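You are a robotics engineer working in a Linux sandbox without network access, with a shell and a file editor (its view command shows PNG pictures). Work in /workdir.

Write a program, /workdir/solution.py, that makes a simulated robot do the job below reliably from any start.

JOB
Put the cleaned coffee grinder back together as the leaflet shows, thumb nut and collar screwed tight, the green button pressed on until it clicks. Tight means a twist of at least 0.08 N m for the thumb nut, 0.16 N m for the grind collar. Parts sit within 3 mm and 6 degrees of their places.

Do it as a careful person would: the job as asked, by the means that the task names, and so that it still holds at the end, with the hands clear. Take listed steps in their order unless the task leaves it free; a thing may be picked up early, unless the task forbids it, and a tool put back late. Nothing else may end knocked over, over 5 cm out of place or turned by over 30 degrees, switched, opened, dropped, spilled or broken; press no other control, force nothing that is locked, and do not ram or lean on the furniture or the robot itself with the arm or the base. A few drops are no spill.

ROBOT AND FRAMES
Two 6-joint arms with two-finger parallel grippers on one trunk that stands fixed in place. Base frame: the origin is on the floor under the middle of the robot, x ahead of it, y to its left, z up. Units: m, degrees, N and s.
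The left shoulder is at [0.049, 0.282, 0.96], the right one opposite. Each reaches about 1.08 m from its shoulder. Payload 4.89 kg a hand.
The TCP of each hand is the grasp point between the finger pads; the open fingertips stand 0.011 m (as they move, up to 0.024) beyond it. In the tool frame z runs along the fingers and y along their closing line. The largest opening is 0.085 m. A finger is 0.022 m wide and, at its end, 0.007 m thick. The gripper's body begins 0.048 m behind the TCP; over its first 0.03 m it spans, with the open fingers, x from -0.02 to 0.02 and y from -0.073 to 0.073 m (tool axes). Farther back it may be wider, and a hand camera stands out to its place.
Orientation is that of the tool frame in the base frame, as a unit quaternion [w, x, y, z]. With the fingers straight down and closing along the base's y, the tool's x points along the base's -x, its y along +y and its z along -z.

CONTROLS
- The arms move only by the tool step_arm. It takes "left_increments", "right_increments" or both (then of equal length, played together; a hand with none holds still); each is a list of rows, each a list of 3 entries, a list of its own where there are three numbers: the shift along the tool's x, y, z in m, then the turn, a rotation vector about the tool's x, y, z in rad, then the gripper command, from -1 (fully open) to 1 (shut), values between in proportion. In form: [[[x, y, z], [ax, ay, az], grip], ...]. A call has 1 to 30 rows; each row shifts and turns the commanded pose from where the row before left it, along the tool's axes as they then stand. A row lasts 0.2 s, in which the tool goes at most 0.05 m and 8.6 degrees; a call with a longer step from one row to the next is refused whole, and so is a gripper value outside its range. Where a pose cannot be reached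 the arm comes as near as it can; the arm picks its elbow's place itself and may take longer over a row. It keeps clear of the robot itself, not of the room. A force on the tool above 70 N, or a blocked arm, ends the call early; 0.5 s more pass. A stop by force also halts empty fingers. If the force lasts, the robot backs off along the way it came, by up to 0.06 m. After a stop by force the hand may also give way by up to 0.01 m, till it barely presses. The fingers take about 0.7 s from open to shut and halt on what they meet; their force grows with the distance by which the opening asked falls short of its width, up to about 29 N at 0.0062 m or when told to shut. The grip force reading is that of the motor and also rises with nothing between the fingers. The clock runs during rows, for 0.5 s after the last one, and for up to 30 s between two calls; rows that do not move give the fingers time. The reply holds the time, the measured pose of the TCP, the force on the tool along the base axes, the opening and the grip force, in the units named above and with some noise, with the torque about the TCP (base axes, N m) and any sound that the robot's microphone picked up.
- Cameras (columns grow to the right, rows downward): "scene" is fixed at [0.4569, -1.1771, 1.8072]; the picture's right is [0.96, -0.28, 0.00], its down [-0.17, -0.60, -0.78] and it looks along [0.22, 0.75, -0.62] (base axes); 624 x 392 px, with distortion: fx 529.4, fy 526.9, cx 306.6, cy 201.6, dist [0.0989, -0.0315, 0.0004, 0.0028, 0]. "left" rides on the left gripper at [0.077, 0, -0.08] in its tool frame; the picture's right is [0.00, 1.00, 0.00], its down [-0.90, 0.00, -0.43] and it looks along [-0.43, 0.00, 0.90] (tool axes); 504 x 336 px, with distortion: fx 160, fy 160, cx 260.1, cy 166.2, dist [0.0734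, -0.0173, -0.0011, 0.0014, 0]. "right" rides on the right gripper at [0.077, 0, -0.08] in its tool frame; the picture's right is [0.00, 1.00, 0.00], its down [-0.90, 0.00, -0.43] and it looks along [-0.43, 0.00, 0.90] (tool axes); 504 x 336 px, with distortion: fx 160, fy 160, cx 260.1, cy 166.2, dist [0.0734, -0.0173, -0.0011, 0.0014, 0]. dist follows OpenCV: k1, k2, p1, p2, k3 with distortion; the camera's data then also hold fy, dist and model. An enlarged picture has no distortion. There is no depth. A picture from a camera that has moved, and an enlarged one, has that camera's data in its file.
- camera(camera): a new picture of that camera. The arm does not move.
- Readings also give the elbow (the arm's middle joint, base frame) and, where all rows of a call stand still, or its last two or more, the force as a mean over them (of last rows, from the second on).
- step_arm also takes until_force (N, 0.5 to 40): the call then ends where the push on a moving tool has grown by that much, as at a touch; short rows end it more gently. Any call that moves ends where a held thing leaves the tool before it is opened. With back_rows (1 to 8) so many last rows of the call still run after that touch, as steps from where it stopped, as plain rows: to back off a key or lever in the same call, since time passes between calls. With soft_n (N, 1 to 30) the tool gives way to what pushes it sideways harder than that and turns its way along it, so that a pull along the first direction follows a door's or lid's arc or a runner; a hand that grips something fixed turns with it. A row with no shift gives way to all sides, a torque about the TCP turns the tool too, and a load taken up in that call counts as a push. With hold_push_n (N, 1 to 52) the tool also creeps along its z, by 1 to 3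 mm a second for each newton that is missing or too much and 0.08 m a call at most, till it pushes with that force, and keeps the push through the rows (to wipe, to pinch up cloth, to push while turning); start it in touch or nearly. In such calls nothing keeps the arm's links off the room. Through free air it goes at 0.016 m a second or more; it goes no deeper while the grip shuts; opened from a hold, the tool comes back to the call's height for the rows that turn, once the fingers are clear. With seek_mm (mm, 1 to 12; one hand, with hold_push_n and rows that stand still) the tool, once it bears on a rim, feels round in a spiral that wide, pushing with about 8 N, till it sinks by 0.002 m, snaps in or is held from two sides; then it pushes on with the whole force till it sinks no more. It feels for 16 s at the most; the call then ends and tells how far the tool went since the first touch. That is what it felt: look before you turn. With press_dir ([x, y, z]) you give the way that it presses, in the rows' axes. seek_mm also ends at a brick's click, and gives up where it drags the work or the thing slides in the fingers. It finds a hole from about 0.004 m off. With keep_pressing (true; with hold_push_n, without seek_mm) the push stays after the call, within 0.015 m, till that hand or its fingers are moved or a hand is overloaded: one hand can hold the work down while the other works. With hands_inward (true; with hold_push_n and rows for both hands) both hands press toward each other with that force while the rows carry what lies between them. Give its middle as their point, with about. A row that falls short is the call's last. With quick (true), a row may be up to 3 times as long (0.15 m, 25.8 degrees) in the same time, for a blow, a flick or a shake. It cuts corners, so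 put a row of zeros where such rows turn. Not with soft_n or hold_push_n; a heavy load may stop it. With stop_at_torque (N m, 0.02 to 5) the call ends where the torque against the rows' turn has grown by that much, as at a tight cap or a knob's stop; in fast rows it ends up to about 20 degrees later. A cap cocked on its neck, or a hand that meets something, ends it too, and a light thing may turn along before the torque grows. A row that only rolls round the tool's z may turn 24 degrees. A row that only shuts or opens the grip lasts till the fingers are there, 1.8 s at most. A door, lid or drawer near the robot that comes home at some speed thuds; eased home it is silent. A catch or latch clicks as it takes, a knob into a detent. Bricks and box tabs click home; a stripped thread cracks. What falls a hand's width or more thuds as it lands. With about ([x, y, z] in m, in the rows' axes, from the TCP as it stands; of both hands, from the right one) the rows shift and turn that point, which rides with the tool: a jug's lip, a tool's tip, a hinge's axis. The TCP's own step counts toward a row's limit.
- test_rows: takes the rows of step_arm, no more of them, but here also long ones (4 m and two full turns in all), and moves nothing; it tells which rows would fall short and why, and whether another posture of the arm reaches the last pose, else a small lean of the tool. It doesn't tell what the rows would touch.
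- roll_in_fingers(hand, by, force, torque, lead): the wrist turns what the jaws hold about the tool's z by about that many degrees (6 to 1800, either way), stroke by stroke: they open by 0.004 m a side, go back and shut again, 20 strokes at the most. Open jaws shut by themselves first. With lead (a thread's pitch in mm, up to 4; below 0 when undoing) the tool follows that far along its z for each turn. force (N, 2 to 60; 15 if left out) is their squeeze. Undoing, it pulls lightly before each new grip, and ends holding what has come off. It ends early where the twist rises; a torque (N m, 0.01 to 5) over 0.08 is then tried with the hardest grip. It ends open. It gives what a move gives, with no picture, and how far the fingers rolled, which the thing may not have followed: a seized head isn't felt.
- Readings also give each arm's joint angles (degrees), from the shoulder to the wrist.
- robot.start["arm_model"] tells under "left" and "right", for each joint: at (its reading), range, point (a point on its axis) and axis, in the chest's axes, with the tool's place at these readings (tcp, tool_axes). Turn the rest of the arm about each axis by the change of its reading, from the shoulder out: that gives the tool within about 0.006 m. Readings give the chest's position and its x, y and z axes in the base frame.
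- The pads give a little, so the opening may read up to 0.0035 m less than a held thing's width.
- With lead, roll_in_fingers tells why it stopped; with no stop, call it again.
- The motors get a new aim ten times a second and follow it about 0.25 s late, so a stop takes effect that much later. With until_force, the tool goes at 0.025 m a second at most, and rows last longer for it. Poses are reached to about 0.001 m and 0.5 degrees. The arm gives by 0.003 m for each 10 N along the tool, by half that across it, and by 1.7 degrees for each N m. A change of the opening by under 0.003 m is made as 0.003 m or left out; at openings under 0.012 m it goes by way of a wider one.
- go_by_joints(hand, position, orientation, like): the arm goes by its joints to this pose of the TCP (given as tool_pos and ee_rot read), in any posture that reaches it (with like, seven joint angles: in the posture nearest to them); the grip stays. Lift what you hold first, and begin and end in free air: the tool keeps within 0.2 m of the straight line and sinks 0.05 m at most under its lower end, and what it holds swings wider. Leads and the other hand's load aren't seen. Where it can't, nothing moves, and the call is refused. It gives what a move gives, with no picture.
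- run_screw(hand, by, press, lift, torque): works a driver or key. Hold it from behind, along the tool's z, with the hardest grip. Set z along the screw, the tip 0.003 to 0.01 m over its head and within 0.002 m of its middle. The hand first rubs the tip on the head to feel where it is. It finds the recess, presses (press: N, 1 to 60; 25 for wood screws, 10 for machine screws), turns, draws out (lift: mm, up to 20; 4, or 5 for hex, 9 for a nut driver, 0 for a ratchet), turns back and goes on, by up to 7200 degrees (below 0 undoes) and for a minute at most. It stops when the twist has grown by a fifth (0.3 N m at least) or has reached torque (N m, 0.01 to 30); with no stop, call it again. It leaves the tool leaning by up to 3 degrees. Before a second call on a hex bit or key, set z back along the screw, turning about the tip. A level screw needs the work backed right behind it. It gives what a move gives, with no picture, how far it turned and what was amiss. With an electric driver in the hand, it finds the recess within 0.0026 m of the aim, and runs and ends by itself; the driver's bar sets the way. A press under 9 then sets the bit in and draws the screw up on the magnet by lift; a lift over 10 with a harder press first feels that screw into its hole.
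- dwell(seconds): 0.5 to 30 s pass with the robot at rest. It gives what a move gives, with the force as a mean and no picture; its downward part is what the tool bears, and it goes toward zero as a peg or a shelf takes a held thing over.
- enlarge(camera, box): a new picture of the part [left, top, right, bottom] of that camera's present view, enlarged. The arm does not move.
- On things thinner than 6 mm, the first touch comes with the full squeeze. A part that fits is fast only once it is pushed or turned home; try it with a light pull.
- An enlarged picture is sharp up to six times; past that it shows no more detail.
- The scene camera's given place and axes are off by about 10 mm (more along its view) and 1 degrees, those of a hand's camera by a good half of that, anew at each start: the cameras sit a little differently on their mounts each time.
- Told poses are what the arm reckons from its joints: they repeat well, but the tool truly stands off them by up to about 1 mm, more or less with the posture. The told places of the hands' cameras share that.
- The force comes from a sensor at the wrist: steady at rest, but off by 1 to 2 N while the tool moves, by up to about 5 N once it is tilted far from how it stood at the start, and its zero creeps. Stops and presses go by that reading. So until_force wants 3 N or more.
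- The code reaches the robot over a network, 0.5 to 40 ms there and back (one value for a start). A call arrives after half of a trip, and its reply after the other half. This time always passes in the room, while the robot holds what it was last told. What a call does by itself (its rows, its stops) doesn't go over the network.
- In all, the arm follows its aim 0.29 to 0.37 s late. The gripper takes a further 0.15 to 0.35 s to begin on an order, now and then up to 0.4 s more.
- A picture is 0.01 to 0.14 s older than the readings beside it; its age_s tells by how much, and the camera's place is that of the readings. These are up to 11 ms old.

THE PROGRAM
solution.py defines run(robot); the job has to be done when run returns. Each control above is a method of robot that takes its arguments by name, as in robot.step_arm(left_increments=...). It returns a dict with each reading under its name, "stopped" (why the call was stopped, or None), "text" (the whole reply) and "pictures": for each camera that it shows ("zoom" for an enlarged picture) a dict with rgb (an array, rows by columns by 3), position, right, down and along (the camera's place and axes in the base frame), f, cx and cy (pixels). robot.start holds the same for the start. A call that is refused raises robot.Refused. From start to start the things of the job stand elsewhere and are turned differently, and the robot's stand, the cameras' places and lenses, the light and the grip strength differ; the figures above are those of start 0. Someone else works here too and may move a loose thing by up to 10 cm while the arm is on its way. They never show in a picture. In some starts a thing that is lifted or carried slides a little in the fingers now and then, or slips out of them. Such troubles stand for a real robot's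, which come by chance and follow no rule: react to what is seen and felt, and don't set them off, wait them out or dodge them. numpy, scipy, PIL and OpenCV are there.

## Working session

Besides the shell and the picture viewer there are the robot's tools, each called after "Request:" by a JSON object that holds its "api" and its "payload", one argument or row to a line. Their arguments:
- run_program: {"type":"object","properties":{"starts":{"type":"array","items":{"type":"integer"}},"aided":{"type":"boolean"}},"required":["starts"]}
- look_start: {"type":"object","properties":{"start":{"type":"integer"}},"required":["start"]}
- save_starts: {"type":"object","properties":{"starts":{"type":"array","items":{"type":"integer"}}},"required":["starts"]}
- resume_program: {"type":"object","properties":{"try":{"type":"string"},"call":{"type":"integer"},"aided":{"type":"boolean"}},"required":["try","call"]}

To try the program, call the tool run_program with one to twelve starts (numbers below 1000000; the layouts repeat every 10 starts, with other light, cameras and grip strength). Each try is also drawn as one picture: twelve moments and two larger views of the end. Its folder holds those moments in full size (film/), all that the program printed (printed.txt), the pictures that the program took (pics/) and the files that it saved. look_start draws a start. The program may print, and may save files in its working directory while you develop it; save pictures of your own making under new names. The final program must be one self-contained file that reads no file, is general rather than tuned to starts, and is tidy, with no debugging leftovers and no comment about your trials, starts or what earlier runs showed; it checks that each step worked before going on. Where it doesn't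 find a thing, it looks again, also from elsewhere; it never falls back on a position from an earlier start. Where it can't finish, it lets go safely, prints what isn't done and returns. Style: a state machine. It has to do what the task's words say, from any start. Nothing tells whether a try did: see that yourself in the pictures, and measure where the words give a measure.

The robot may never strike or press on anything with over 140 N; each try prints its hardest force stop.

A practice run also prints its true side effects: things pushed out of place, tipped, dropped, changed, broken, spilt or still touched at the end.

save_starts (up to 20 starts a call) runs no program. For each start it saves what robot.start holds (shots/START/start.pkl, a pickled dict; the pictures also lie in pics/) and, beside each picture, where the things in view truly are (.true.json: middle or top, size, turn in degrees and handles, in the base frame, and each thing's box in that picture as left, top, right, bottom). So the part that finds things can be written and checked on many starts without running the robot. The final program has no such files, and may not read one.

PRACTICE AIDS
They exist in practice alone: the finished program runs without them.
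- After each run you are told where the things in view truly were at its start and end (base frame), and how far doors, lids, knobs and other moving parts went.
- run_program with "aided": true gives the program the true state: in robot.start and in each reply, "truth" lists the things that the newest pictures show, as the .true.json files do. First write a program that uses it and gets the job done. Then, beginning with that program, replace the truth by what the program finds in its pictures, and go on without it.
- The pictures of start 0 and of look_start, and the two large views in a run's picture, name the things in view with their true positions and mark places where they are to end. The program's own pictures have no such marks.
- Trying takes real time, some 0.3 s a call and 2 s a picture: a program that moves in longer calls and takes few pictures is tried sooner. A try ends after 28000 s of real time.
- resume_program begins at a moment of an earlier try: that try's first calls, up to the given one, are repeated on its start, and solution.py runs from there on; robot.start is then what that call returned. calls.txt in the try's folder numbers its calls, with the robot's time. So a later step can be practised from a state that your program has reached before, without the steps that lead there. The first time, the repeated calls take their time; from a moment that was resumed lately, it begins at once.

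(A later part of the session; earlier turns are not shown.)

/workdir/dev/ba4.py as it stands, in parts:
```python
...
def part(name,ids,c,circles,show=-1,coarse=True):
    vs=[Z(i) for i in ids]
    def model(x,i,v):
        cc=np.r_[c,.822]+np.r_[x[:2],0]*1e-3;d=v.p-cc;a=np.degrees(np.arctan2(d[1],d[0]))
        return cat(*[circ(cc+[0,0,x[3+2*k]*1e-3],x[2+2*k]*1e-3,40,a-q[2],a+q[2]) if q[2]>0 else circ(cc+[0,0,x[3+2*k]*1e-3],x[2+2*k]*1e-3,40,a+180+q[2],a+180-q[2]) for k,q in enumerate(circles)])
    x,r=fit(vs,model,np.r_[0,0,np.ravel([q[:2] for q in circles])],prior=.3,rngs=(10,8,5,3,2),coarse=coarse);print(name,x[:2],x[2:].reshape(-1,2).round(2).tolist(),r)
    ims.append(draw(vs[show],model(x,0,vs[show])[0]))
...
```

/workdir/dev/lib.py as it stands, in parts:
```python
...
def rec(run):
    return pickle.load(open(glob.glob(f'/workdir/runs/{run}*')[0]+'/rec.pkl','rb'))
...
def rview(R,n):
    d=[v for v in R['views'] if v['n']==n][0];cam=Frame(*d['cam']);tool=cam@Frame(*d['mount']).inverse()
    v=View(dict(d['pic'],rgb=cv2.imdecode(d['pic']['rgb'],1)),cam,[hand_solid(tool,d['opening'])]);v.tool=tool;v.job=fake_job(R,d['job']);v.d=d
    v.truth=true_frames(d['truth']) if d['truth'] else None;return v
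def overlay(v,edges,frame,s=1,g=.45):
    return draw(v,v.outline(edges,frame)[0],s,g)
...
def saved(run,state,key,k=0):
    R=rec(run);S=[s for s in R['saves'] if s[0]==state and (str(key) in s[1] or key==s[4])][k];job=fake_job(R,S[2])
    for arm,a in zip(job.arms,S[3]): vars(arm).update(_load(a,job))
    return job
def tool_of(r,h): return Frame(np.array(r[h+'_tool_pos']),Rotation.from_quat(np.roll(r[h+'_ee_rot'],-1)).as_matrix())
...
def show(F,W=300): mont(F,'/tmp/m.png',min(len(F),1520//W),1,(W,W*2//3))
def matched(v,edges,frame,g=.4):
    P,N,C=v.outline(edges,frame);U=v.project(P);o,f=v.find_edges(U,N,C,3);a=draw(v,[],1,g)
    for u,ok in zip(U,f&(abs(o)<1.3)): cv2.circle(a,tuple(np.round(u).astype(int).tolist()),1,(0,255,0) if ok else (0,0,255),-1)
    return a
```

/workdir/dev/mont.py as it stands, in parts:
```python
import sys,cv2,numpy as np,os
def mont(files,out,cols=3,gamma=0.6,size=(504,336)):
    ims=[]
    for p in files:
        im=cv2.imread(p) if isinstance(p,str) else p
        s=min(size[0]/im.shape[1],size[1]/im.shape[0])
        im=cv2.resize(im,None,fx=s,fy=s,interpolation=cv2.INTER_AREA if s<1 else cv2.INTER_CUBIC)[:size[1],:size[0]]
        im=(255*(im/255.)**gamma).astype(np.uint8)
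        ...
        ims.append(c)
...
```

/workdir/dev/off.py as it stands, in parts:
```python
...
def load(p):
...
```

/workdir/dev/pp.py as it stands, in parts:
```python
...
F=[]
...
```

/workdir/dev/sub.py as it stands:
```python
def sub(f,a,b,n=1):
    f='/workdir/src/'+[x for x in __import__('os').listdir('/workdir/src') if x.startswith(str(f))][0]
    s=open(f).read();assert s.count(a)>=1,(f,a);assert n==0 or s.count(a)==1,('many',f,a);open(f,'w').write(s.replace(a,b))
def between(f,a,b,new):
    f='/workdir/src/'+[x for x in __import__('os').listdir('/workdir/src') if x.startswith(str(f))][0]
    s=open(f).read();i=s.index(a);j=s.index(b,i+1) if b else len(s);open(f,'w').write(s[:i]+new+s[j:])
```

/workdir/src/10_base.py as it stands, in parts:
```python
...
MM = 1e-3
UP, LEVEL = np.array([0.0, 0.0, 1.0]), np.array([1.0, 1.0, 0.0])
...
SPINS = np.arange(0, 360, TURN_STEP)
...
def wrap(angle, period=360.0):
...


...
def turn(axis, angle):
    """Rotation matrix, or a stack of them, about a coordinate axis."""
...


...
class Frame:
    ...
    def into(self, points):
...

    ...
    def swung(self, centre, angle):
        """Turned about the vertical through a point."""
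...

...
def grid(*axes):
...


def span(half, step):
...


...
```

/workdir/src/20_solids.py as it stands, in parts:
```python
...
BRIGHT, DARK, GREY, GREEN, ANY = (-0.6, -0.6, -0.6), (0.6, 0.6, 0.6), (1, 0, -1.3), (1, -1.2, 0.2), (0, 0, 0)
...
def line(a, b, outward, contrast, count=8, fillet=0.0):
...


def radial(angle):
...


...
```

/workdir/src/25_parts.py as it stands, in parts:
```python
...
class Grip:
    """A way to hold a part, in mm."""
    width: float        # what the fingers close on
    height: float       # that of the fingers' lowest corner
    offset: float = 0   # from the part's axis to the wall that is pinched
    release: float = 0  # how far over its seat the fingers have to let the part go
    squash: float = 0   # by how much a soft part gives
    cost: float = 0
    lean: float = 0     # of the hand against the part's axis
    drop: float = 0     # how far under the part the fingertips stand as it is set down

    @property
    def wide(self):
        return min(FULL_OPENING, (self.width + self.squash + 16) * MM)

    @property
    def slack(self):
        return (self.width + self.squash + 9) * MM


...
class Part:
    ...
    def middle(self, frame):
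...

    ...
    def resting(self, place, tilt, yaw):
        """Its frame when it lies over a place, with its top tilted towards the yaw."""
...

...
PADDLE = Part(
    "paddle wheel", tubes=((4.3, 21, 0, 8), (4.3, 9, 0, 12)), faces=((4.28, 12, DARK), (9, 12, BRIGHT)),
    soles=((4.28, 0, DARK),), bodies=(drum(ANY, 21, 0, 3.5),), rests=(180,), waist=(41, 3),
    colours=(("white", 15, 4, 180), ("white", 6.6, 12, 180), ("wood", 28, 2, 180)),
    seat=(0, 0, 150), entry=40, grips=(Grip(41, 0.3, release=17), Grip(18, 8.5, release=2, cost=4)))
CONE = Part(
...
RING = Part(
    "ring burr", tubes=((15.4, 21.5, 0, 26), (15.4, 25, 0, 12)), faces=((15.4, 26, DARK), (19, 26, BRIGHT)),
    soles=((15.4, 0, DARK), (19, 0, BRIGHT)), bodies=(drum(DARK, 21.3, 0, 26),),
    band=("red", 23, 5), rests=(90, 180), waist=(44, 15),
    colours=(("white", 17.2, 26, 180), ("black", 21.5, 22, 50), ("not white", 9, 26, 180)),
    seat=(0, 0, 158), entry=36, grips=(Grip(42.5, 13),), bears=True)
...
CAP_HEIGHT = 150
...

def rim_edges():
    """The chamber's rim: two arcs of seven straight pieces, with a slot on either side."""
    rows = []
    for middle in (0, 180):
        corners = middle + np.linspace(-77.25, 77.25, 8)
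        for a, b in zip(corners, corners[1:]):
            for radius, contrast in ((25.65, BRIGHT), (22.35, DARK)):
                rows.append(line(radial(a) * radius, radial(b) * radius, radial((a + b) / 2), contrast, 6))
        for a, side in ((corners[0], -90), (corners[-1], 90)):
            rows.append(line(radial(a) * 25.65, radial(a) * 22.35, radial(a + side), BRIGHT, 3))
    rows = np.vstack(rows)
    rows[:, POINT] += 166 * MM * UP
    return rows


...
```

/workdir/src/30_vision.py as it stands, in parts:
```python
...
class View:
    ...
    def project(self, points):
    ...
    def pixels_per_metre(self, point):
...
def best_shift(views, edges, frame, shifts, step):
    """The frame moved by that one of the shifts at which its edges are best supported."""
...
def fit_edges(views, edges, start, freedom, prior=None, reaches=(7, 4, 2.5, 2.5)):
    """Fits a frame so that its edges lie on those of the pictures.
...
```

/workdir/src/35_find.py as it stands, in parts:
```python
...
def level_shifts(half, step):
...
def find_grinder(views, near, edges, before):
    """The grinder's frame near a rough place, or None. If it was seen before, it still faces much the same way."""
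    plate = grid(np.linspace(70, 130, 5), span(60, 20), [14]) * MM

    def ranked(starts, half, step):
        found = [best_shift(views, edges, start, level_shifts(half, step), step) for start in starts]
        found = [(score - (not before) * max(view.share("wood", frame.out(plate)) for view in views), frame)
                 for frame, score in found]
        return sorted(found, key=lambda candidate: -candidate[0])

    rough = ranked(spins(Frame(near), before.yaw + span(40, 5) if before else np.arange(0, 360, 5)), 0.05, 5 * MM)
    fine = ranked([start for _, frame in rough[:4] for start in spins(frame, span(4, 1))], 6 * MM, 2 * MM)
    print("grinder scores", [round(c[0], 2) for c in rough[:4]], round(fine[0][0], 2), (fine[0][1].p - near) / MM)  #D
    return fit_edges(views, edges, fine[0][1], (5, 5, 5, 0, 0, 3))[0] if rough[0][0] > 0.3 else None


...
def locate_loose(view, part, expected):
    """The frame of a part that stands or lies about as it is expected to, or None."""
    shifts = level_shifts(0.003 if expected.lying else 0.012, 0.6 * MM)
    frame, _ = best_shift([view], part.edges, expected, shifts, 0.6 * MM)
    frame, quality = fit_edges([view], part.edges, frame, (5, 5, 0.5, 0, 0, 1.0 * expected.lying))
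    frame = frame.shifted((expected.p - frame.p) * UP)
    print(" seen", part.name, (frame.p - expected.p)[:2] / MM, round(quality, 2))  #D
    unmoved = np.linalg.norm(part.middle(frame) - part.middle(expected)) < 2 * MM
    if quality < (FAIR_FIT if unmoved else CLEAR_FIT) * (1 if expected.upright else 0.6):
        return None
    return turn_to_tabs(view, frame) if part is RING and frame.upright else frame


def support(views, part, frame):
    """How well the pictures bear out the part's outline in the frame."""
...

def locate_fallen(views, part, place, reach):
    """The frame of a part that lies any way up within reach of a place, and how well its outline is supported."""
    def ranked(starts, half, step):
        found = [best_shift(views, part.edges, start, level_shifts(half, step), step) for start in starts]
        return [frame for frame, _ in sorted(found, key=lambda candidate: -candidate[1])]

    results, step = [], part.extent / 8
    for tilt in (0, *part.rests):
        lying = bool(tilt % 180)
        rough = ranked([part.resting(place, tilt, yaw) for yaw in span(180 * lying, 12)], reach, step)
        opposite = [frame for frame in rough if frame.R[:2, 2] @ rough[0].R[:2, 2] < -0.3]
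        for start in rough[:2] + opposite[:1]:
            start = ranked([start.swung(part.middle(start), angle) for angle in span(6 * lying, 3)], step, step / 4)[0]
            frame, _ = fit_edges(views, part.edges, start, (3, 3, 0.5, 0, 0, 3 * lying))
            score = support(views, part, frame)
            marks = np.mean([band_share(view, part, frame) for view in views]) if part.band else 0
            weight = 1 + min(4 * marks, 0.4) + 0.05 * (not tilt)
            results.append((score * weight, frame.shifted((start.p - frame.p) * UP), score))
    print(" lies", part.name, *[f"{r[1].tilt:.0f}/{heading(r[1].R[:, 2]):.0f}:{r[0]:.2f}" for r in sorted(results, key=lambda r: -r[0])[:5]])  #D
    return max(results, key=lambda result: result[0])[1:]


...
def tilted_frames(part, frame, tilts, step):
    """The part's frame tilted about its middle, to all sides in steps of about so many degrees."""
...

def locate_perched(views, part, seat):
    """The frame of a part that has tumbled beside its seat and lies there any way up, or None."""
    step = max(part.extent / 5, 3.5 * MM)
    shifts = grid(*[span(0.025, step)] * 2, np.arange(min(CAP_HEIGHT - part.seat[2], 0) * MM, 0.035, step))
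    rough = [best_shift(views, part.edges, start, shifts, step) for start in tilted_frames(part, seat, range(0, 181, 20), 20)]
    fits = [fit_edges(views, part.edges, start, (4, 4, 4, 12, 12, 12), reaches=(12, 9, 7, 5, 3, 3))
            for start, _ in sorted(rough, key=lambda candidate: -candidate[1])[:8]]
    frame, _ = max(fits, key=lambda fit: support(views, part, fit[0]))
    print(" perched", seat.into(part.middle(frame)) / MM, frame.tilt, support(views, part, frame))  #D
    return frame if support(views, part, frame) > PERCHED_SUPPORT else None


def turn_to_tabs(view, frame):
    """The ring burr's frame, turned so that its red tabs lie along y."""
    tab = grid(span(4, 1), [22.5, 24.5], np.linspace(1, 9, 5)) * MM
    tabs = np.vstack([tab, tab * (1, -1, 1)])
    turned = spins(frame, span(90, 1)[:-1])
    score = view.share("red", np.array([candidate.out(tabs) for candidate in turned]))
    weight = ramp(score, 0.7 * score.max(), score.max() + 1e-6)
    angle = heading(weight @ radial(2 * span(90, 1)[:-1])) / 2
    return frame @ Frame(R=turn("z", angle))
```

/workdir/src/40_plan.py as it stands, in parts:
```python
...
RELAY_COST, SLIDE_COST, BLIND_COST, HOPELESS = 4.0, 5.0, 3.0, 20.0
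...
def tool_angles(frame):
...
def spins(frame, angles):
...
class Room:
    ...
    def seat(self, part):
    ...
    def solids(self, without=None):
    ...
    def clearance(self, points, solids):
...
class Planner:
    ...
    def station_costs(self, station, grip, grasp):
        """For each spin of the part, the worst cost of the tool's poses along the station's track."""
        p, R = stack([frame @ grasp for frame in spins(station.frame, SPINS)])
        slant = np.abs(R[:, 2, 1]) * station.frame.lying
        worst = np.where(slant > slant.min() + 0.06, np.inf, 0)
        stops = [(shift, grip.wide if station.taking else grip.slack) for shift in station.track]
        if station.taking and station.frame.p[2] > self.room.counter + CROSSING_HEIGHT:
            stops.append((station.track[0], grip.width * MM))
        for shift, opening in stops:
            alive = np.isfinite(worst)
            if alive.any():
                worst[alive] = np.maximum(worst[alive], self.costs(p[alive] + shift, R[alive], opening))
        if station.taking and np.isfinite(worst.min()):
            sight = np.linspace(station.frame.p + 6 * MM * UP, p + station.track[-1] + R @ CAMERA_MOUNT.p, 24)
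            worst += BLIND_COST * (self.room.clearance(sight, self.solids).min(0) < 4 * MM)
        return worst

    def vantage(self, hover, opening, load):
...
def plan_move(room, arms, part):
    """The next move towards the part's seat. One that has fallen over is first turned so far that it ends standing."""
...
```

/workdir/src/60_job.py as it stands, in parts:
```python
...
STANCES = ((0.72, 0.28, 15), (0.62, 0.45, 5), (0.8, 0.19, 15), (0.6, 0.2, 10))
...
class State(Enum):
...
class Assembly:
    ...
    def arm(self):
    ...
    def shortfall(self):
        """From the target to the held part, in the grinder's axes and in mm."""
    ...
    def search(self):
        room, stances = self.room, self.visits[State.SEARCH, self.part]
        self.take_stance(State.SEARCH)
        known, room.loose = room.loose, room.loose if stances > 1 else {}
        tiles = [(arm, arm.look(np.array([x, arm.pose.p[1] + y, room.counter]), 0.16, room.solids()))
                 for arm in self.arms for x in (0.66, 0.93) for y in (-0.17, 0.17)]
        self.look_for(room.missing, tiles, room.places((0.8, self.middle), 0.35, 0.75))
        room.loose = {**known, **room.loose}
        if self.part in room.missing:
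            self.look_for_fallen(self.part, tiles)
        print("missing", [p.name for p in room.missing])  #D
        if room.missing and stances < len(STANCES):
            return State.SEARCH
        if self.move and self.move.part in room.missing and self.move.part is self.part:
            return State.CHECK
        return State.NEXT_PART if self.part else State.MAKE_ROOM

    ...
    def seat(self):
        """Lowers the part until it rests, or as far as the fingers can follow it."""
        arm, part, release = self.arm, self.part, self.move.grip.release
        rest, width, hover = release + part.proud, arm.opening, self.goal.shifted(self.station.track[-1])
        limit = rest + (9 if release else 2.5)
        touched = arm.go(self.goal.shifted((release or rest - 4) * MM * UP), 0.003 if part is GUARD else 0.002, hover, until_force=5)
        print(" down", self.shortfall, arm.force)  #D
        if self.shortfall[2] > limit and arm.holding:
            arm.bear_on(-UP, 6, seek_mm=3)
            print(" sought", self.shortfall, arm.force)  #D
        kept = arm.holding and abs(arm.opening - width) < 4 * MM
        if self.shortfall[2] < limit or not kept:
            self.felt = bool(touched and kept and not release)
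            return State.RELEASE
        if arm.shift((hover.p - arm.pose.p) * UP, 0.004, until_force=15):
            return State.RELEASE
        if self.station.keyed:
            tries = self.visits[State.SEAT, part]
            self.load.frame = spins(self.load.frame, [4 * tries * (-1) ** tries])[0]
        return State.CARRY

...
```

```bash
cd /workdir && cat > dev/t_pad.py <<'E'
from lib import *
name=sys.argv[1]
for d in sorted(sum([glob.glob(f'/workdir/runs/{p}') for p in sys.argv[2:]],[])):
    try: R=pickle.load(open(d+'/rec.pkl','rb'))
    except Exception as e: continue
    out=[]
    for e in R['log']:
        r=e['reply']
        if e['call']=='step_arm' and e['state'].split(':')[0] in('grasp','carry','align','seat') and name in e['state']:
            h='left' if 'left_increments' in e['args'] else 'right'
            t=[t for t in r.get('truth') or [] if name in t['name']]
            if t and r[h+'_grasp_force']>10:
                T=tool_of(r,h);c=T.into(t[0]['centre'])/MM
                out.append((r[h+'_grip_width']*1e3,c[0],c[2],wrap(t[0]['yaw']-tool_angles(T)[0],180),tool_angles(T)[1],t[0]['tilt']))
    if out:
        o=np.array(out)[:5];print(d[14:],'lean %3.0f yaw %4.0f %4.0f x %5.1f'%(o[0,4],o[0,3],o[-1,3],o[0,1]),'w',o[:,0],'z',o[:,2].round(1),'tilt',o[:,5].max())
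E
cd dev; python3 t_pad.py paddle '029_*' '034_*' '035_*' '040_*' '042_*' '049_*' | cut -c1-170; python3 pp.py 049_start102:81,90 042_start92:79,89
```

```text
029_start40 lean  10 yaw  -26  -27 x  -3.5 w [42. 42. 42. 42. 42.] z [18.  18.4 18.4 17.5 17.7] tilt 0.0
029_start42 lean  20 yaw   42   43 x  -4.9 w [40.7 40.7 40.7 40.7 40.7] z [19.2 19.8 19.7 19.2 19.1] tilt 0.0
029_start43 lean  20 yaw   80   79 x  -3.3 w [40.8 40.8 40.8 40.8 40.8] z [18.8 18.3 18.7 18.2 18.3] tilt 0.0
029_start44 lean -20 yaw  -73  -74 x   3.2 w [40.7 40.7 40.7 40.7 40.7] z [19.1 18.6 18.6 18.5 18.8] tilt 0.0
029_start46 lean -30 yaw   14   14 x   4.3 w [40.5 40.5 40.5 40.5 40.5] z [20.1 20.1 20.3 19.7 19.4] tilt 1.0
029_start48 lean   0 yaw   79   79 x   0.8 w [41.3 41.3 41.3 41.3 41.3] z [16.2 15.9 16.4 16.5 15.9] tilt 0.0
029_start49 lean  -0 yaw  -87  -87 x  -0.2 w [42. 42. 42. 42. 42.] z [16.3 16.1 16.6 16.8 16.7] tilt 0.0
034_start60 lean  10 yaw  -19  -18 x  -3.4 w [41.1 41.1 41.1 41.1 41.1] z [18.3 18.3 18.6 18.  18.4] tilt 0.0
034_start61 lean  20 yaw  -60  -61 x  -3.8 w [42. 42. 42. 42. 42.] z [18.5 18.1 18.8 18.9 18.7] tilt 1.0
034_start62 lean  20 yaw   42   43 x  -4.6 w [40.8 40.8 40.8 40.8 40.8] z [19.1 19.3 19.2 18.9 18.7] tilt 0.0
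034_start63 lean  20 yaw   80   79 x  -4.2 w [40.8 40.8 40.8 40.8 40.8] z [18.8 18.8 18.9 18.9 18.9] tilt 0.0
034_start64 lean -20 yaw  -73  -73 x   3.2 w [40.8 40.8 40.8 40.8 40.8] z [18.  17.5 17.6 18.  18.1] tilt 0.0
034_start66 lean -30 yaw   14   14 x   5.5 w [40.5 40.5 40.5 40.5 40.5] z [19.6 19.7 19.7 19.7 19.1] tilt 0.0
034_start67 lean  20 yaw  -82  -82 x  -4.3 w [41.1 41.1 41.1 41.1 41.1] z [18.6 18.9 19.  18.9 18.7] tilt 0.0
034_start69 lean  -0 yaw  -55  -55 x   0.7 w [41.6 41.6 41.6 41.6 41.6] z [16.5 16.1 16.2 16.4 16.7] tilt 1.0
035_start71 lean  20 yaw  -60  -61 x  -3.7 w [42.2 42.2 42.2 42.2 42.2] z [18.6 18.4 18.4 17.6 17.9] tilt 0.0
035_start72 lean  20 yaw   43   43 x  -4.2 w [40.7 40.7 40.7 40.7 40.7] z [18.8 19.1 18.7 19.2 19.1] tilt 0.0
035_start73 lean  20 yaw   80   80 x  -4.3 w [40.7 40.7 40.7 40.7 40.7] z [18.6 18.6 18.6 18.3 19. ] tilt 0.0
035_start74 lean -20 yaw  -73  -73 x   4.9 w [40.7 40.7 40.7 40.7 40.7] z [18.2 18.8 18.1 18.  18.5] tilt 0.0
035_start75 lean  10 yaw   78   79 x  -2.4 w [41.2 41.2 41.2 41.2 41.2] z [17.3 17.4 16.9 17.1 17. ] tilt 0.0
035_start77 lean  20 yaw  -82  -82 x  -4.1 w [41.1 41.1 41.1 41.1 41.1] z [19.4 18.8 19.4 18.8 19.2] tilt 0.0
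035_start79 lean  -0 yaw  -77  -77 x   0.3 w [40.9 40.9 40.9 40.9 40.9] z [16.8 16.9 16.6 16.7 17.3] tilt 0.0
040_start83 lean  20 yaw   80    7 x  -4.0 w [40.9 40.9  0.  41.6 41.6] z [ 18.6  17.9 194.2  16.5  16. ] tilt 180.0
042_start90 lean  10 yaw  -18  -18 x  -3.7 w [41.2 41.2 41.2 41.2 41.2] z [17.8 18.2 18.3 18.3 18. ] tilt 0.0
042_start91 lean  20 yaw  -60  -60 x  -8.0 w [17.3 17.3 17.3 17.3 17.3] z [23.1 23.5 23.6 23.7 23.9] tilt 0.0
042_start92 lean  20 yaw   57   58 x  -4.0 w [42. 42. 42. 42. 42.] z [18.2 18.3 17.8 18.3 18.4] tilt 0.0
042_start93 lean  20 yaw   80   80 x  -5.4 w [40.7 40.7 40.7 40.7 40.7] z [18.2 18.4 19.1 18.2 18.8] tilt 0.0
042_start94 lean -20 yaw  -73  -73 x   3.8 w [40.7 40.7 40.7 40.7 40.7] z [18.5 17.8 18.9 17.7 18.6] tilt 0.0
042_start95 lean  10 yaw   78   75 x  -3.0 w [40.8 40.8 40.4 40.4 40.4] z [18.4 18.8 18.2 19.  19.5] tilt 4.0
042_start96 lean -30 yaw   14   13 x   5.2 w [40.4 40.4 40.4 40.4 40.4] z [18.7 18.5 18.4 19.2 18.8] tilt 0.0
042_start97 lean  10 yaw  -74  -75 x  -3.6 w [40.3 40.3 40.3 40.3 40.3] z [18.2 18.2 18.3 18.5 18.6] tilt 1.0
042_start98 lean   0 yaw   80   80 x  -0.4 w [41.2 41.2 41.2 41.2 41.2] z [16.7 16.5 17.  16.3 16.2] tilt 0.0
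042_start99 lean  -0 yaw  -55  -55 x   0.4 w [41.6 41.6 41.6 41.6 41.6] z [16.1 16.3 16.1 16.3 15.7] tilt 0.0
049_start100 lean  10 yaw  -18  -18 x  -2.4 w [40.7 40.7 40.7 40.7 40.7] z [19.5 19.7 19.4 18.5 19. ] tilt 0.0
049_start101 lean  20 yaw  -60  -61 x  -4.1 w [42. 42. 42. 42. 42.] z [18.9 18.4 18.6 18.3 19.1] tilt 0.0
049_start102 lean  20 yaw   58   17 x  -4.1 w [42. 42. 42. 42.  0.] z [17.6 17.9 17.3 17.8 40.5] tilt 84.0
049_start103 lean  20 yaw   73   73 x  -3.7 w [40.7 40.7 40.7 40.7 40.7] z [19.3 19.4 19.7 19.2 19.1] tilt 0.0
049_start105 lean  10 yaw   78   78 x  -4.3 w [41.2 41.2 41.2 41.2 41.2] z [17.9 18.5 17.4 18.3 18.3] tilt 0.0
049_start106 lean  21 yaw   41   48 x  -6.8 w [ 0.  40.7 40.7 40.7 40.7] z [31.  17.5 17.2 17.4 17.5] tilt 0.0
049_start107 lean  20 yaw  -82  -82 x  -4.1 w [41.3 41.3 41.3 41.3 41.3] z [19.3 19.5 19.4 18.8 19.7] tilt 0.0
049_start108 lean   0 yaw   87   87 x  -0.9 w [42. 42. 42. 42. 42.] z [16.7 16.9 16.4 16.3 16.6] tilt 0.0
049_start109 lean   0 yaw  -76  -77 x  -0.7 w [40.9 40.9 40.9 40.9 40.9] z [17.2 17.7 17.  17.6 17.6] tilt 0.0
```

View /tmp/m.png

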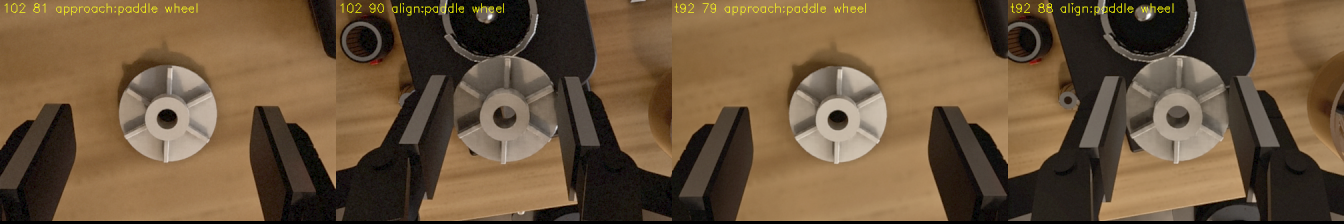

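```bash
cd /workdir && cat src/20_solids.py && python3 - <<'E'
import sys; sys.path.insert(0,'dev')
from sub import *
sub(25,"""def rim_edges():""",'''def rib_edges(eye):
    """The upper edges of the paddle wheel's six ribs, two of which lie along y."""
    return np.vstack([line(*(radial(angle) * radius + out + 8 * UP for radius in (11, 20)), out, BRIGHT, 8)
                      for angle in range(30, 360, 60) for out in radial(angle + np.array([-90, 90]))])


def rim_edges():''')
E
cat >> src/35_find.py <<'E'


def turn_to_ribs(view, frame):
    """The paddle wheel's frame, turned so that two of its ribs lie along y."""
    turned = spins(frame, span(30, 1)[:-1])
    return max(turned, key=lambda candidate: best_shift([view], rib_edges, candidate, np.zeros((1, 3)), 0.8 * MM)[1])
E
dev/py <<'E'
F=[]
for pat in ('049_*','042_*'):
  for d in sorted(glob.glob(f'/workdir/runs/{pat}')):
    R=pickle.load(open(d+'/rec.pkl','rb'));o=[]
    for st in ('search','approach:paddle'):
      for a in R['views']:
        if a['state'].startswith(st) and a['n']<(60 if st=='search' else 999):
            v=rview(R,a['n']);t=v.truth.get('paddle wheel')
            if t is None or np.linalg.norm(v.project(t.p+.006*UP)-v.size/2)>60 or (st=='search' and v.pixels_per_metre(t.p)<1500): continue
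            import io,contextlib
            with contextlib.redirect_stdout(io.StringIO()): f=locate_loose(v,PADDLE,Frame(t.p))
            if not f: continue
            sc=[best_shift([v],rib_edges,c,np.zeros((1,3)),.8*MM)[1] for c in spins(f,span(30,1)[:-1])]
            f=turn_to_ribs(v,f);o.append(f'{st[:3]} {wrap(f.yaw-t.yaw,60):5.1f} {max(sc):.2f} {np.roll(sc,-np.argmax(sc))[10:50].max():.2f}')
            if len(F)<8: F.append(overlay(v,rib_edges,f,1,.8))
            break
    print(d[14:],*o,sep=' | ')
show(F,380)
E
```

```text
# ---------------------------------------------------------------- shapes

@dataclass
class Solid:
    """A union of boxes (x0, x1, y0, y1, z0, z1, corner radius) and tubes (r0, r1, z0, z1), in mm."""
    frame: Frame
    boxes: tuple = ()
    tubes: tuple = ()
    margin: float = 0.0

    @property
    def size(self):
        return 1.8 * MM * max(np.abs(piece).max() for piece in (*self.boxes, *self.tubes))

    def distance(self, points):
        x, y, z = np.moveaxis(self.frame.into(points) / MM, -1, 0)
        radius = np.hypot(x, y)
        sections = [(np.maximum(radius - r1, r0 - radius if r0 else -r1), z0, z1) for r0, r1, z0, z1 in self.tubes]
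        for x0, x1, y0, y1, z0, z1, corner in self.boxes:
            flat = corner_distance(np.maximum(x0 - x, x - x1) + corner, np.maximum(y0 - y, y - y1) + corner)
            sections.append((flat - corner, z0, z1))
        gaps = [corner_distance(flat, np.maximum(z0 - z, z - z1)) for flat, z0, z1 in sections]
        return MM * np.min(gaps, 0) - self.margin


def corner_distance(a, b):
    return np.hypot(np.maximum(a, 0), np.maximum(b, 0)) + np.minimum(np.maximum(a, b), 0)


def hand_solid(tool, opening):
    """The fingers and the palm, as far as they can hide something from the hand's camera."""
    half, tip = opening / MM / 2, fingertip_reach(opening) / MM
    boxes = [(-20, 20, -45, 45, -100, -48, 0)]
    for depth, y0, y1, z0, z1 in ((11, half, half + 7, tip - 38, tip), (8, half + 6, half + 14, tip - 40, tip - 6),
                                  (20, half, max(half + 32, 65), -90, tip - 38)):
        boxes += [(-depth, depth, y0, y1, z0, z1, 0), (-depth, depth, -y1, -y0, z0, z1, 0)]
    return Solid(tool, boxes)


def hidden(points, eye, solids, margin=1 * MM, skip=0.04):
    """Which points lie behind one of the solids, seen from the eye. A share of the way next to them is skipped."""
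    steps = np.geomspace(skip, 0.9, 36)[:, None]
    along = points[..., None, :] + (eye - points)[..., None, :] * steps
    blocked = np.zeros(points.shape[:-1], bool)
    for solid in solids:
        blocked |= solid.distance(along).min(-1) < margin
    return blocked


# An edge sample is a row: point, tangent, outward direction, radius of its rounding and
# contrast (how the inner side looks against the outer one, as weights for red, green and blue).
POINT, TANGENT, OUTWARD, FILLET, CONTRAST = slice(0, 3), slice(3, 6), slice(6, 9), 9, slice(10, 13)
BRIGHT, DARK, GREY, GREEN, ANY = (-0.6, -0.6, -0.6), (0.6, 0.6, 0.6), (1, 0, -1.3), (1, -1.2, 0.2), (0, 0, 0)


def edge_rows(points, tangent, outward, fillet, contrast):
    rows = np.empty((len(points), 13))
    rows[:, POINT], rows[:, TANGENT], rows[:, OUTWARD] = points * MM, tangent, outward
    rows[:, FILLET], rows[:, CONTRAST] = fillet * MM, contrast
    return rows


def line(a, b, outward, contrast, count=8, fillet=0.0):
    a, b = np.array(a, float), np.array(b, float)
    return edge_rows(np.linspace(a, b, count + 2)[1:-1], unit(b - a), outward, fillet, contrast)


def radial(angle):
    angle = np.radians(angle)
    return np.stack([np.cos(angle), np.sin(angle), 0 * angle], -1)


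def arc(radius, height, start, end, contrast, fillet=0.0, step=5.0, centre=(0, 0)):
    angles = np.arange(start + step / 2, end, step)
    points = radial(angles) * radius + [*centre, height]
    return edge_rows(points, radial(angles + 90), radial(angles), fillet, contrast)


@dataclass(frozen=True)
class Body:
    """A convex body of revolution: its contrast and its profile (radius, height in mm) from the foot up."""
    contrast: tuple
    profile: tuple

    @property
    def faces(self):
        """The normals (outward, upward) of its foot, its flanks and its top, and their distances from the origin."""
        corners = np.array(self.profile, float)
        normals = np.vstack([(0, -1), unit(np.diff(corners, axis=0)[:, ::-1] * (1, -1)), (0, 1)])
        return normals, (normals * np.vstack([corners[0], corners])).sum(1)

    def contains(self, points):
        normals, levels = self.faces
        section = np.stack([np.hypot(points[..., 0], points[..., 1]), points[..., 2]], -1) / MM
        return (section @ normals.T < levels + 0.5).all(-1)

    def outline(self, eye, without):
        """Its outline as the eye sees it, except on the given circles."""
        (normals, levels), near, away, height = self.faces, heading(eye), np.hypot(*eye[:2]) / MM, eye[2] / MM
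        cosines = (levels - normals[:, 1] * height) / np.maximum(normals[:, 0] * away, 1e-6)
        halves = np.degrees(np.arccos(np.clip(cosines, -1, 1)))
        rows = []
        for side, (i, (radius, z)) in itertools.product((-1, 1), enumerate(self.profile)):
            rim = arc(radius, z, *sorted(near + side * halves[i:i + 2]), self.contrast)
            rim[:, OUTWARD] = rim[:, OUTWARD] * normals[i:i + 2, 0].sum() + UP * normals[i:i + 2, 1].sum()
            rows.append(rim[:0] if (radius, z) in without else rim)
            if 0 < halves[i] < 180:
                plane = np.array([radial(near + side * halves[i]), UP])
                a, b = self.profile[i - 1:i + 1] @ plane
                length = np.linalg.norm(np.cross(b - a, unit(eye / MM - a)))
                rows.append(line(a, b, normals[i] @ plane, self.contrast, int(10 * length / radius)))
        return np.vstack(rows)


def pad_edges(opening):
    """Edges of both finger pads in the tool frame: a grey side face and a black gripping face."""
    half, tip = opening / MM / 2, fingertip_reach(opening) / MM
    heel, rows = tip - 37.4, []
    for side in (-1, 1):
        face, inner, outer = side * half, side * (half + 1.46), side * (half + 6.57)
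        rows += [line((11, inner, heel), (11, inner, tip - 4), (0, -side, 0), BRIGHT, 14),
                 line((11, outer, heel), (11, outer, tip - 12), (0, side, 0), BRIGHT, 12),
                 line((11, inner, heel), (11, outer, heel), (0, 0, -1), ANY, 5),
                 line((9.66, inner, tip - 1.34), (9.66, outer, tip - 1.34), UP, ANY, 5),
                 line((-11, face, heel), (-11, face, tip - 4), (-1, 0, 0), DARK, 14),
                 line((-8, face, tip), (8, face, tip), UP, DARK, 10)]
    return np.vstack(rows)
049_start100 | sea -28.0 0.34 -0.00 | app -30.0 0.53 0.07
049_start101 | sea -29.0 0.39 0.02 | app -30.0 0.56 0.04
049_start102 | sea -30.0 0.47 0.04 | app -30.0 0.58 0.05
049_start103 | sea  28.0 0.24 0.01 | app -30.0 0.66 0.07
049_start104 | sea -28.0 0.24 -0.03
049_start105 | sea -30.0 0.34 0.02 | app -30.0 0.61 0.02
049_start106 | sea -29.0 0.21 0.01 | app -29.0 0.57 0.10
049_start107 | sea  29.0 0.37 0.00 | app -30.0 0.59 0.06
049_start108 | sea -30.0 0.54 0.01 | app -28.0 0.33 0.02
049_start109 | sea -30.0 0.69 0.05 | app -30.0 0.60 0.02
042_start90 | sea -28.0 0.27 0.01 | app -30.0 0.47 0.05
042_start91 | sea -29.0 0.38 0.02 | app -30.0 0.60 0.04
042_start92 | sea -30.0 0.51 0.04 | app -30.0 0.62 0.05
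042_start93 | sea -30.0 0.30 -0.02 | app -30.0 0.64 0.04
042_start94 | sea -30.0 0.27 0.01 | app -30.0 0.30 0.03
042_start95 | sea -28.0 0.28 0.02 | app -30.0 0.63 0.03
042_start96 | sea -29.0 0.24 0.01 | app  28.0 0.15 0.12
042_start97 | sea -30.0 0.46 0.04 | app  28.0 0.61 0.08
042_start98 | sea -30.0 0.54 0.01 | app -30.0 0.40 0.03
042_start99 | sea -30.0 0.69 0.06 | app -30.0 0.27 0.09
```

```bash
cd /workdir && python3 - <<'E'
import sys; sys.path.insert(0,'dev')
from sub import *
sub(35,"""    return turn_to_tabs(view, frame) if part is RING and frame.upright else frame
""","""    if part in (RING, PADDLE) and frame.upright:
        return turn_to_tabs(view, frame) if part is RING else turn_to_ribs(view, frame)
    return frame
""")
sub(25,"""    cost: float = 0
    lean""","""    period: float = 0   # the angle between the spins at which it holds best
    cost: float = 0
    lean""")
sub(25,"Grip(41, 0.3, release=17)","Grip(41, 0.3, release=17, period=60)")
sub(40,"""        worst = np.where(slant > slant.min() + 0.06, np.inf, 0)
""","""        worst = np.where(slant > slant.min() + 0.06, np.inf, 0.0)
""")
sub(40,"""            worst += BLIND_COST * (self.room.clearance(sight, self.solids).min(0) < 4 * MM)
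""","""            worst += BLIND_COST * (self.room.clearance(sight, self.solids).min(0) < 4 * MM)
            worst += (wrap(SPINS, grip.period) / 15) ** 2 if grip.period else 0
""")
sub(60,"""            self.felt = bool(touched and kept and not release)
            return State.RELEASE""","""            self.felt = bool(touched and kept and not release)
            self.upset |= set() if kept else {part}
            return State.RELEASE""")
E
dev/py <<'E'
for run in ['049_start10%d'%i for i in (0,1,2,3,5,6,7,8,9)]+['042_start94']:
    job=saved(run,'plan','paddle');T=[v for v in rec(run)['views'] if 'paddle wheel' in v['truth']][0]['truth']
    f=job.room.loose[PADDLE];job.room.loose[PADDLE]=Frame(f.p,turn('z',T['paddle wheel']['yaw']+30))
    m=plan_move(job.room,job.arms,PADDLE);print(run,m.arm.side,tool_angles(job.room.loose[PADDLE]@m.grasp),m.grip.width,round(m.cost,2),'rib off',wrap(tool_angles(m.grasp)[0],60),bool(m.spot))
R=rec('049_start102');print([(v['n'],v['state']) for v in R['views'] if 'check:pad' in v['state']][:14])
E
```

```text
049_start100 left [124.  10.   0.] 41 0.08 rib off 0.0 False
049_start101 left [105.  20.   0.] 41 0.5 rib off 0.0 False
049_start102 right [-115.   20.   -0.] 41 0.47 rib off 0.0 False
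049_start103 right [-137.5   20.    -0. ] 41 1.07 rib off 7.500000000000028 False
049_start105 right [ 33. -10.   0.] 41 0.28 rib off -1.4210854715202004e-14 False
049_start106 right [ 14. -30.  -0.] 41 3.72 rib off 14.999999999999986 False
049_start107 right [-112.   20.    0.] 41 0.47 rib off -1.4210854715202004e-14 False
049_start108 left [57.  0.  0.] 41 0.02 rib off 1.4210854715202004e-14 False
049_start109 left [-25.   0.   0.] 41 0.01 rib off 0.0 False
042_start94 left [-28. -20.   0.] 41 2.35 rib off -15.0 False
[(96, 'check:paddle wheel'), (100, 'check:paddle wheel'), (101, 'check:paddle wheel'), (102, 'check:paddle wheel'), (245, 'check:paddle wheel'), (246, 'check:paddle wheel'), (247, 'check:paddle wheel'), (250, 'check:paddle wheel'), (251, 'check:paddle wheel'), (252, 'check:paddle wheel'), (486, 'check:paddle wheel'), (487, 'check:paddle wheel'), (488, 'check:paddle wheel'), (491, 'check:paddle wheel')]
```

```bash
cd /workdir && python3 - <<'E'
import sys; sys.path.insert(0,'dev')
from sub import *
sub(60,"""        kept = arm.holding and abs(arm.opening - width) < 4 * MM
        if self.shortfall[2] < limit or not kept:
            self.felt = bool(touched and kept and not release)
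            self.upset |= set() if kept else {part}
            return State.RELEASE""","""        if not arm.holding or abs(arm.opening - width) > 4 * MM:
            self.upset.add(part)
            return State.RELEASE
        if self.shortfall[2] < limit:
            self.felt = bool(touched and not release)
            return State.RELEASE""")
E
dev/py <<'E'
R=rec('049_start102');F=[]
for pair in ((96,102),(247,252)):
    V=[rview(R,n) for n in pair];room=V[-1].job.room
    for v in V: v.blockers+=room.solids(PADDLE)
    PERCHED_SUPPORT=0
    import lib;lib.PERCHED_SUPPORT=0
    t=time.time();f=locate_perched(V,PADDLE,room.seat(PADDLE));print(time.time()-t,room.seat(PADDLE).into(V[0].d['truth']['paddle wheel']['centre'])/MM)
    F+=[matched(v,PADDLE.edges,f,.6) for v in V]
show(F,380)
E
```

```text
 perched [-1.86 -4.16 19.83] 98.59400984620589 0.27023715218902783
8.72940969467163 [  4.26 -11.92  22.33]
 perched [  3.4  -17.25  12.36] 99.23724522662417 0.3530147882932612
8.922974348068237 [  3.28 -11.22  21.66]
```

View /tmp/m.png

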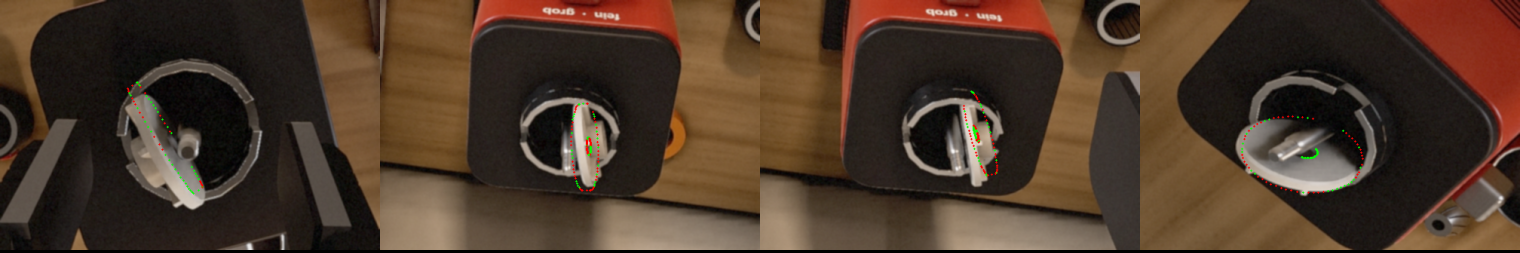

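```bash
cd /workdir && dev/py <<'E'
def lp(views, part, seat, st, n):
    step = max(part.extent / 5, 3.5 * MM)
    shifts = grid(*[span(0.025, step)] * 2, np.arange(min(CAP_HEIGHT - part.seat[2], 0) * MM, 0.035, step))
    rough = [best_shift(views, part.edges, start, shifts, step) for start in tilted_frames(part, seat, range(0, 181, st), st)]
    fine=[]
    for start,_ in sorted(rough, key=lambda c: -c[1])[:n]:
        fine.append(max((best_shift(views,part.edges,s,grid(*[span(1.5*step,step/2.5)]*3),step/2.5) for s in tilted_frames(part,start,(0,9),9)+[start.swung(part.middle(start),a) for a in (-9,9)]),key=lambda c:c[1]))
    fits = [fit_edges(views, part.edges, start, (4, 4, 4, 12, 12, 12), reaches=(9, 7, 5, 3, 3)) for start, _ in sorted(fine,key=lambda c:-c[1])[:8]]
    frame, _ = max(fits, key=lambda fit: support(views, part, fit[0]))
    print(" perched", seat.into(part.middle(frame)) / MM, frame.tilt, support(views, part, frame))
for run,pair in (('049_start102',(96,102)),('049_start102',(247,252)),('045_start92',(228,233)),('042_start92',(94,99))):
    R=rec(run);V=[rview(R,min((v['n'] for v in R['views']),key=lambda m:abs(m-n))) for n in pair];room=V[-1].job.room
    for v in V: v.blockers+=room.solids(PADDLE)
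    t=time.time();lp(V,PADDLE,room.seat(PADDLE),20,30);print(time.time()-t,room.seat(PADDLE).into(V[0].d['truth']['paddle wheel']['centre'])/MM)
E
```

```text
 perched [10.01  3.39 -1.16] 61.90938980189434 0.3186725070528904
20.91715717315674 [  4.26 -11.92  22.33]
 perched [  4.36 -11.59  22.17] 87.2648442584681 0.5339781729762817
21.73427152633667 [  3.28 -11.22  21.66]
 perched [-8.77 -8.86 21.22] 96.40445883879916 0.6594483785388205
20.49336338043213 [-8.95 -8.85 19.35]
 perched [-8.85 -9.99 21.86] 90.81512543121393 0.6160728850775762
21.100178956985474 [-7.98 -9.56 20.36]
```

```bash
cd /workdir && python3 - <<'E'
import sys; sys.path.insert(0,'dev')
from sub import *
between(35,"def locate_perched(","def turn_to_tabs(",'''def locate_perched(views, part, seat):
    """The frame of a part that has tumbled beside its seat and lies there any way up, or None."""
    step = max(part.extent / 5, 3.5 * MM)
    shifts = grid(*[span(0.025, step)] * 2, np.arange(min(CAP_HEIGHT - part.seat[2], 0) * MM, 0.035, step))
    starts = ranked(views, part.edges, tilted_frames(part, seat, range(0, 181, 20), 20), shifts, step)[:30]
    starts = [frame for start in starts for frame in tilted_frames(part, start, (0, 9), 9) + swung_frames(part, start, (-9, 9))]
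    starts = ranked(views, part.edges, starts, grid(*[span(1.5 * step, step / 2.5)] * 3), step / 2.5)[:12]
    fits = [fit_edges(views, part.edges, start, (4, 4, 4, 12, 12, 12), reaches=(9, 7, 5, 3, 3))[0] for start in starts]
    frame = max(fits, key=lambda fit: support(views, part, fit))
    print(" perched", seat.into(part.middle(frame)) / MM, frame.tilt, support(views, part, frame))  #D
    return frame if support(views, part, frame) > PERCHED_SUPPORT else None


''')
between(35,"def locate_fallen(","            frame, _ = fit_edges(views, part.edges, start, (3, 3, 0.5",'''def ranked(views, edges, starts, shifts, step):
    """Each of the frames at its best shift, the best supported first."""
    found = [best_shift(views, edges, start, shifts, step) for start in starts]
    return [frame for frame, _ in sorted(found, key=lambda candidate: -candidate[1])]


def swung_frames(part, frame, angles):
    return [frame.swung(part.middle(frame), angle) for angle in angles]


def locate_fallen(views, part, place, reach):
    """The frame of a part that lies any way up within reach of a place, and how well its outline is supported."""
    results, step = [], part.extent / 8
    for tilt in (0, *part.rests):
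        lying = bool(tilt % 180)
        starts = [part.resting(place, tilt, yaw) for yaw in span(180 * lying, 12)]
        rough = ranked(views, part.edges, starts, level_shifts(reach, step), step)
        opposite = [frame for frame in rough if frame.R[:2, 2] @ rough[0].R[:2, 2] < -0.3]
        for start in rough[:2] + opposite[:1]:
            starts = swung_frames(part, start, span(6 * lying, 3))
            start = ranked(views, part.edges, starts, level_shifts(step, step / 4), step / 4)[0]
''')
sub(35,"""    def ranked(starts, half, step):
        found = [best_shift(views, edges, start, level_shifts(half, step), step) for start in starts]""","""    def scored(starts, half, step):
        found = [best_shift(views, edges, start, level_shifts(half, step), step) for start in starts]""")
sub(35,"rough = ranked(spins(Frame(near)","rough = scored(spins(Frame(near)")
sub(35,"fine = ranked([start","fine = scored([start")
sub(60,"""        room, stances = self.room, self.visits[State.SEARCH, self.part]
""","""        room, stances = self.room, self.visits[State.SEARCH, self.part]
        if self.hunts[self.part] >= 3 * len(STANCES):
            return State.GIVE_UP
""")
E
cat dev/sub.py; grep -n "def locate_fallen" -A22 src/35_find.py; dev/py <<'E'
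for run,pair in (('049_start102',(96,102)),('049_start102',(247,252)),('045_start92',(228,233)),('042_start92',(94,99))):
    R=rec(run);V=[rview(R,min((v['n'] for v in R['views']),key=lambda m:abs(m-n))) for n in pair];room=V[-1].job.room
    for v in V: v.blockers+=room.solids(PADDLE)
    t=time.time();locate_perched(V,PADDLE,room.seat(PADDLE));print(time.time()-t,room.seat(PADDLE).into(V[0].d['truth']['paddle wheel']['centre'])/MM)
E
```

```text
def sub(f,a,b,n=1):
    f='/workdir/src/'+[x for x in __import__('os').listdir('/workdir/src') if x.startswith(str(f))][0]
    s=open(f).read();assert s.count(a)>=1,(f,a);assert n==0 or s.count(a)==1,('many',f,a);open(f,'w').write(s.replace(a,b))
def between(f,a,b,new):
    f='/workdir/src/'+[x for x in __import__('os').listdir('/workdir/src') if x.startswith(str(f))][0]
    s=open(f).read();i=s.index(a);j=s.index(b,i+1) if b else len(s);open(f,'w').write(s[:i]+new+s[j:])
154:def locate_fallen(views, part, place, reach):
155-    """The frame of a part that lies any way up within reach of a place, and how well its outline is supported."""
156-    results, step = [], part.extent / 8
157-    for tilt in (0, *part.rests):
158-        lying = bool(tilt % 180)
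159-        starts = [part.resting(place, tilt, yaw) for yaw in span(180 * lying, 12)]
160-        rough = ranked(views, part.edges, starts, level_shifts(reach, step), step)
161-        opposite = [frame for frame in rough if frame.R[:2, 2] @ rough[0].R[:2, 2] < -0.3]
162-        for start in rough[:2] + opposite[:1]:
163-            starts = swung_frames(part, start, span(6 * lying, 3))
164-            start = ranked(views, part.edges, starts, level_shifts(step, step / 4), step / 4)[0]
165-            frame, _ = fit_edges(views, part.edges, start, (3, 3, 0.5, 0, 0, 3 * lying))
166-            score = support(views, part, frame)
167-            marks = np.mean([band_share(view, part, frame) for view in views]) if part.band else 0
168-            weight = 1 + min(4 * marks, 0.4) + 0.05 * (not tilt)
169-            results.append((score * weight, frame.shifted((start.p - frame.p) * UP), score))
170-    print(" lies", part.name, *[f"{r[1].tilt:.0f}/{heading(r[1].R[:, 2]):.0f}:{r[0]:.2f}" for r in sorted(results, key=lambda r: -r[0])[:5]])  #D
171-    return max(results, key=lambda result: result[0])[1:]
172-
173-
174-def locate(views, edges, expected, shifts, tilted, freedom, enough=GOOD_FIT):
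175-    """A frame and the quality of its fit: the expected one, unless a shifted or a tilted one is clearly better."""
176-    frame, quality = fit_edges(views, edges, expected, (1, 1, 1, 0, 0, 0), reaches=(9, 5, 3, 3))
 perched [  4.3  -12.19  24.09] 88.75074079524484 0.3695419645644411
22.39777898788452 [  4.26 -11.92  22.33]
 perched [  4.36 -11.59  22.17] 87.2648442584681 0.5339781729762817
22.849777936935425 [  3.28 -11.22  21.66]
 perched [-8.77 -8.86 21.22] 96.40445883879916 0.6594483785388205
21.61345624923706 [-8.95 -8.85 19.35]
 perched [-8.85 -9.99 21.86] 90.81512543121393 0.6160728850775762
21.739882469177246 [-7.98 -9.56 20.36]
```

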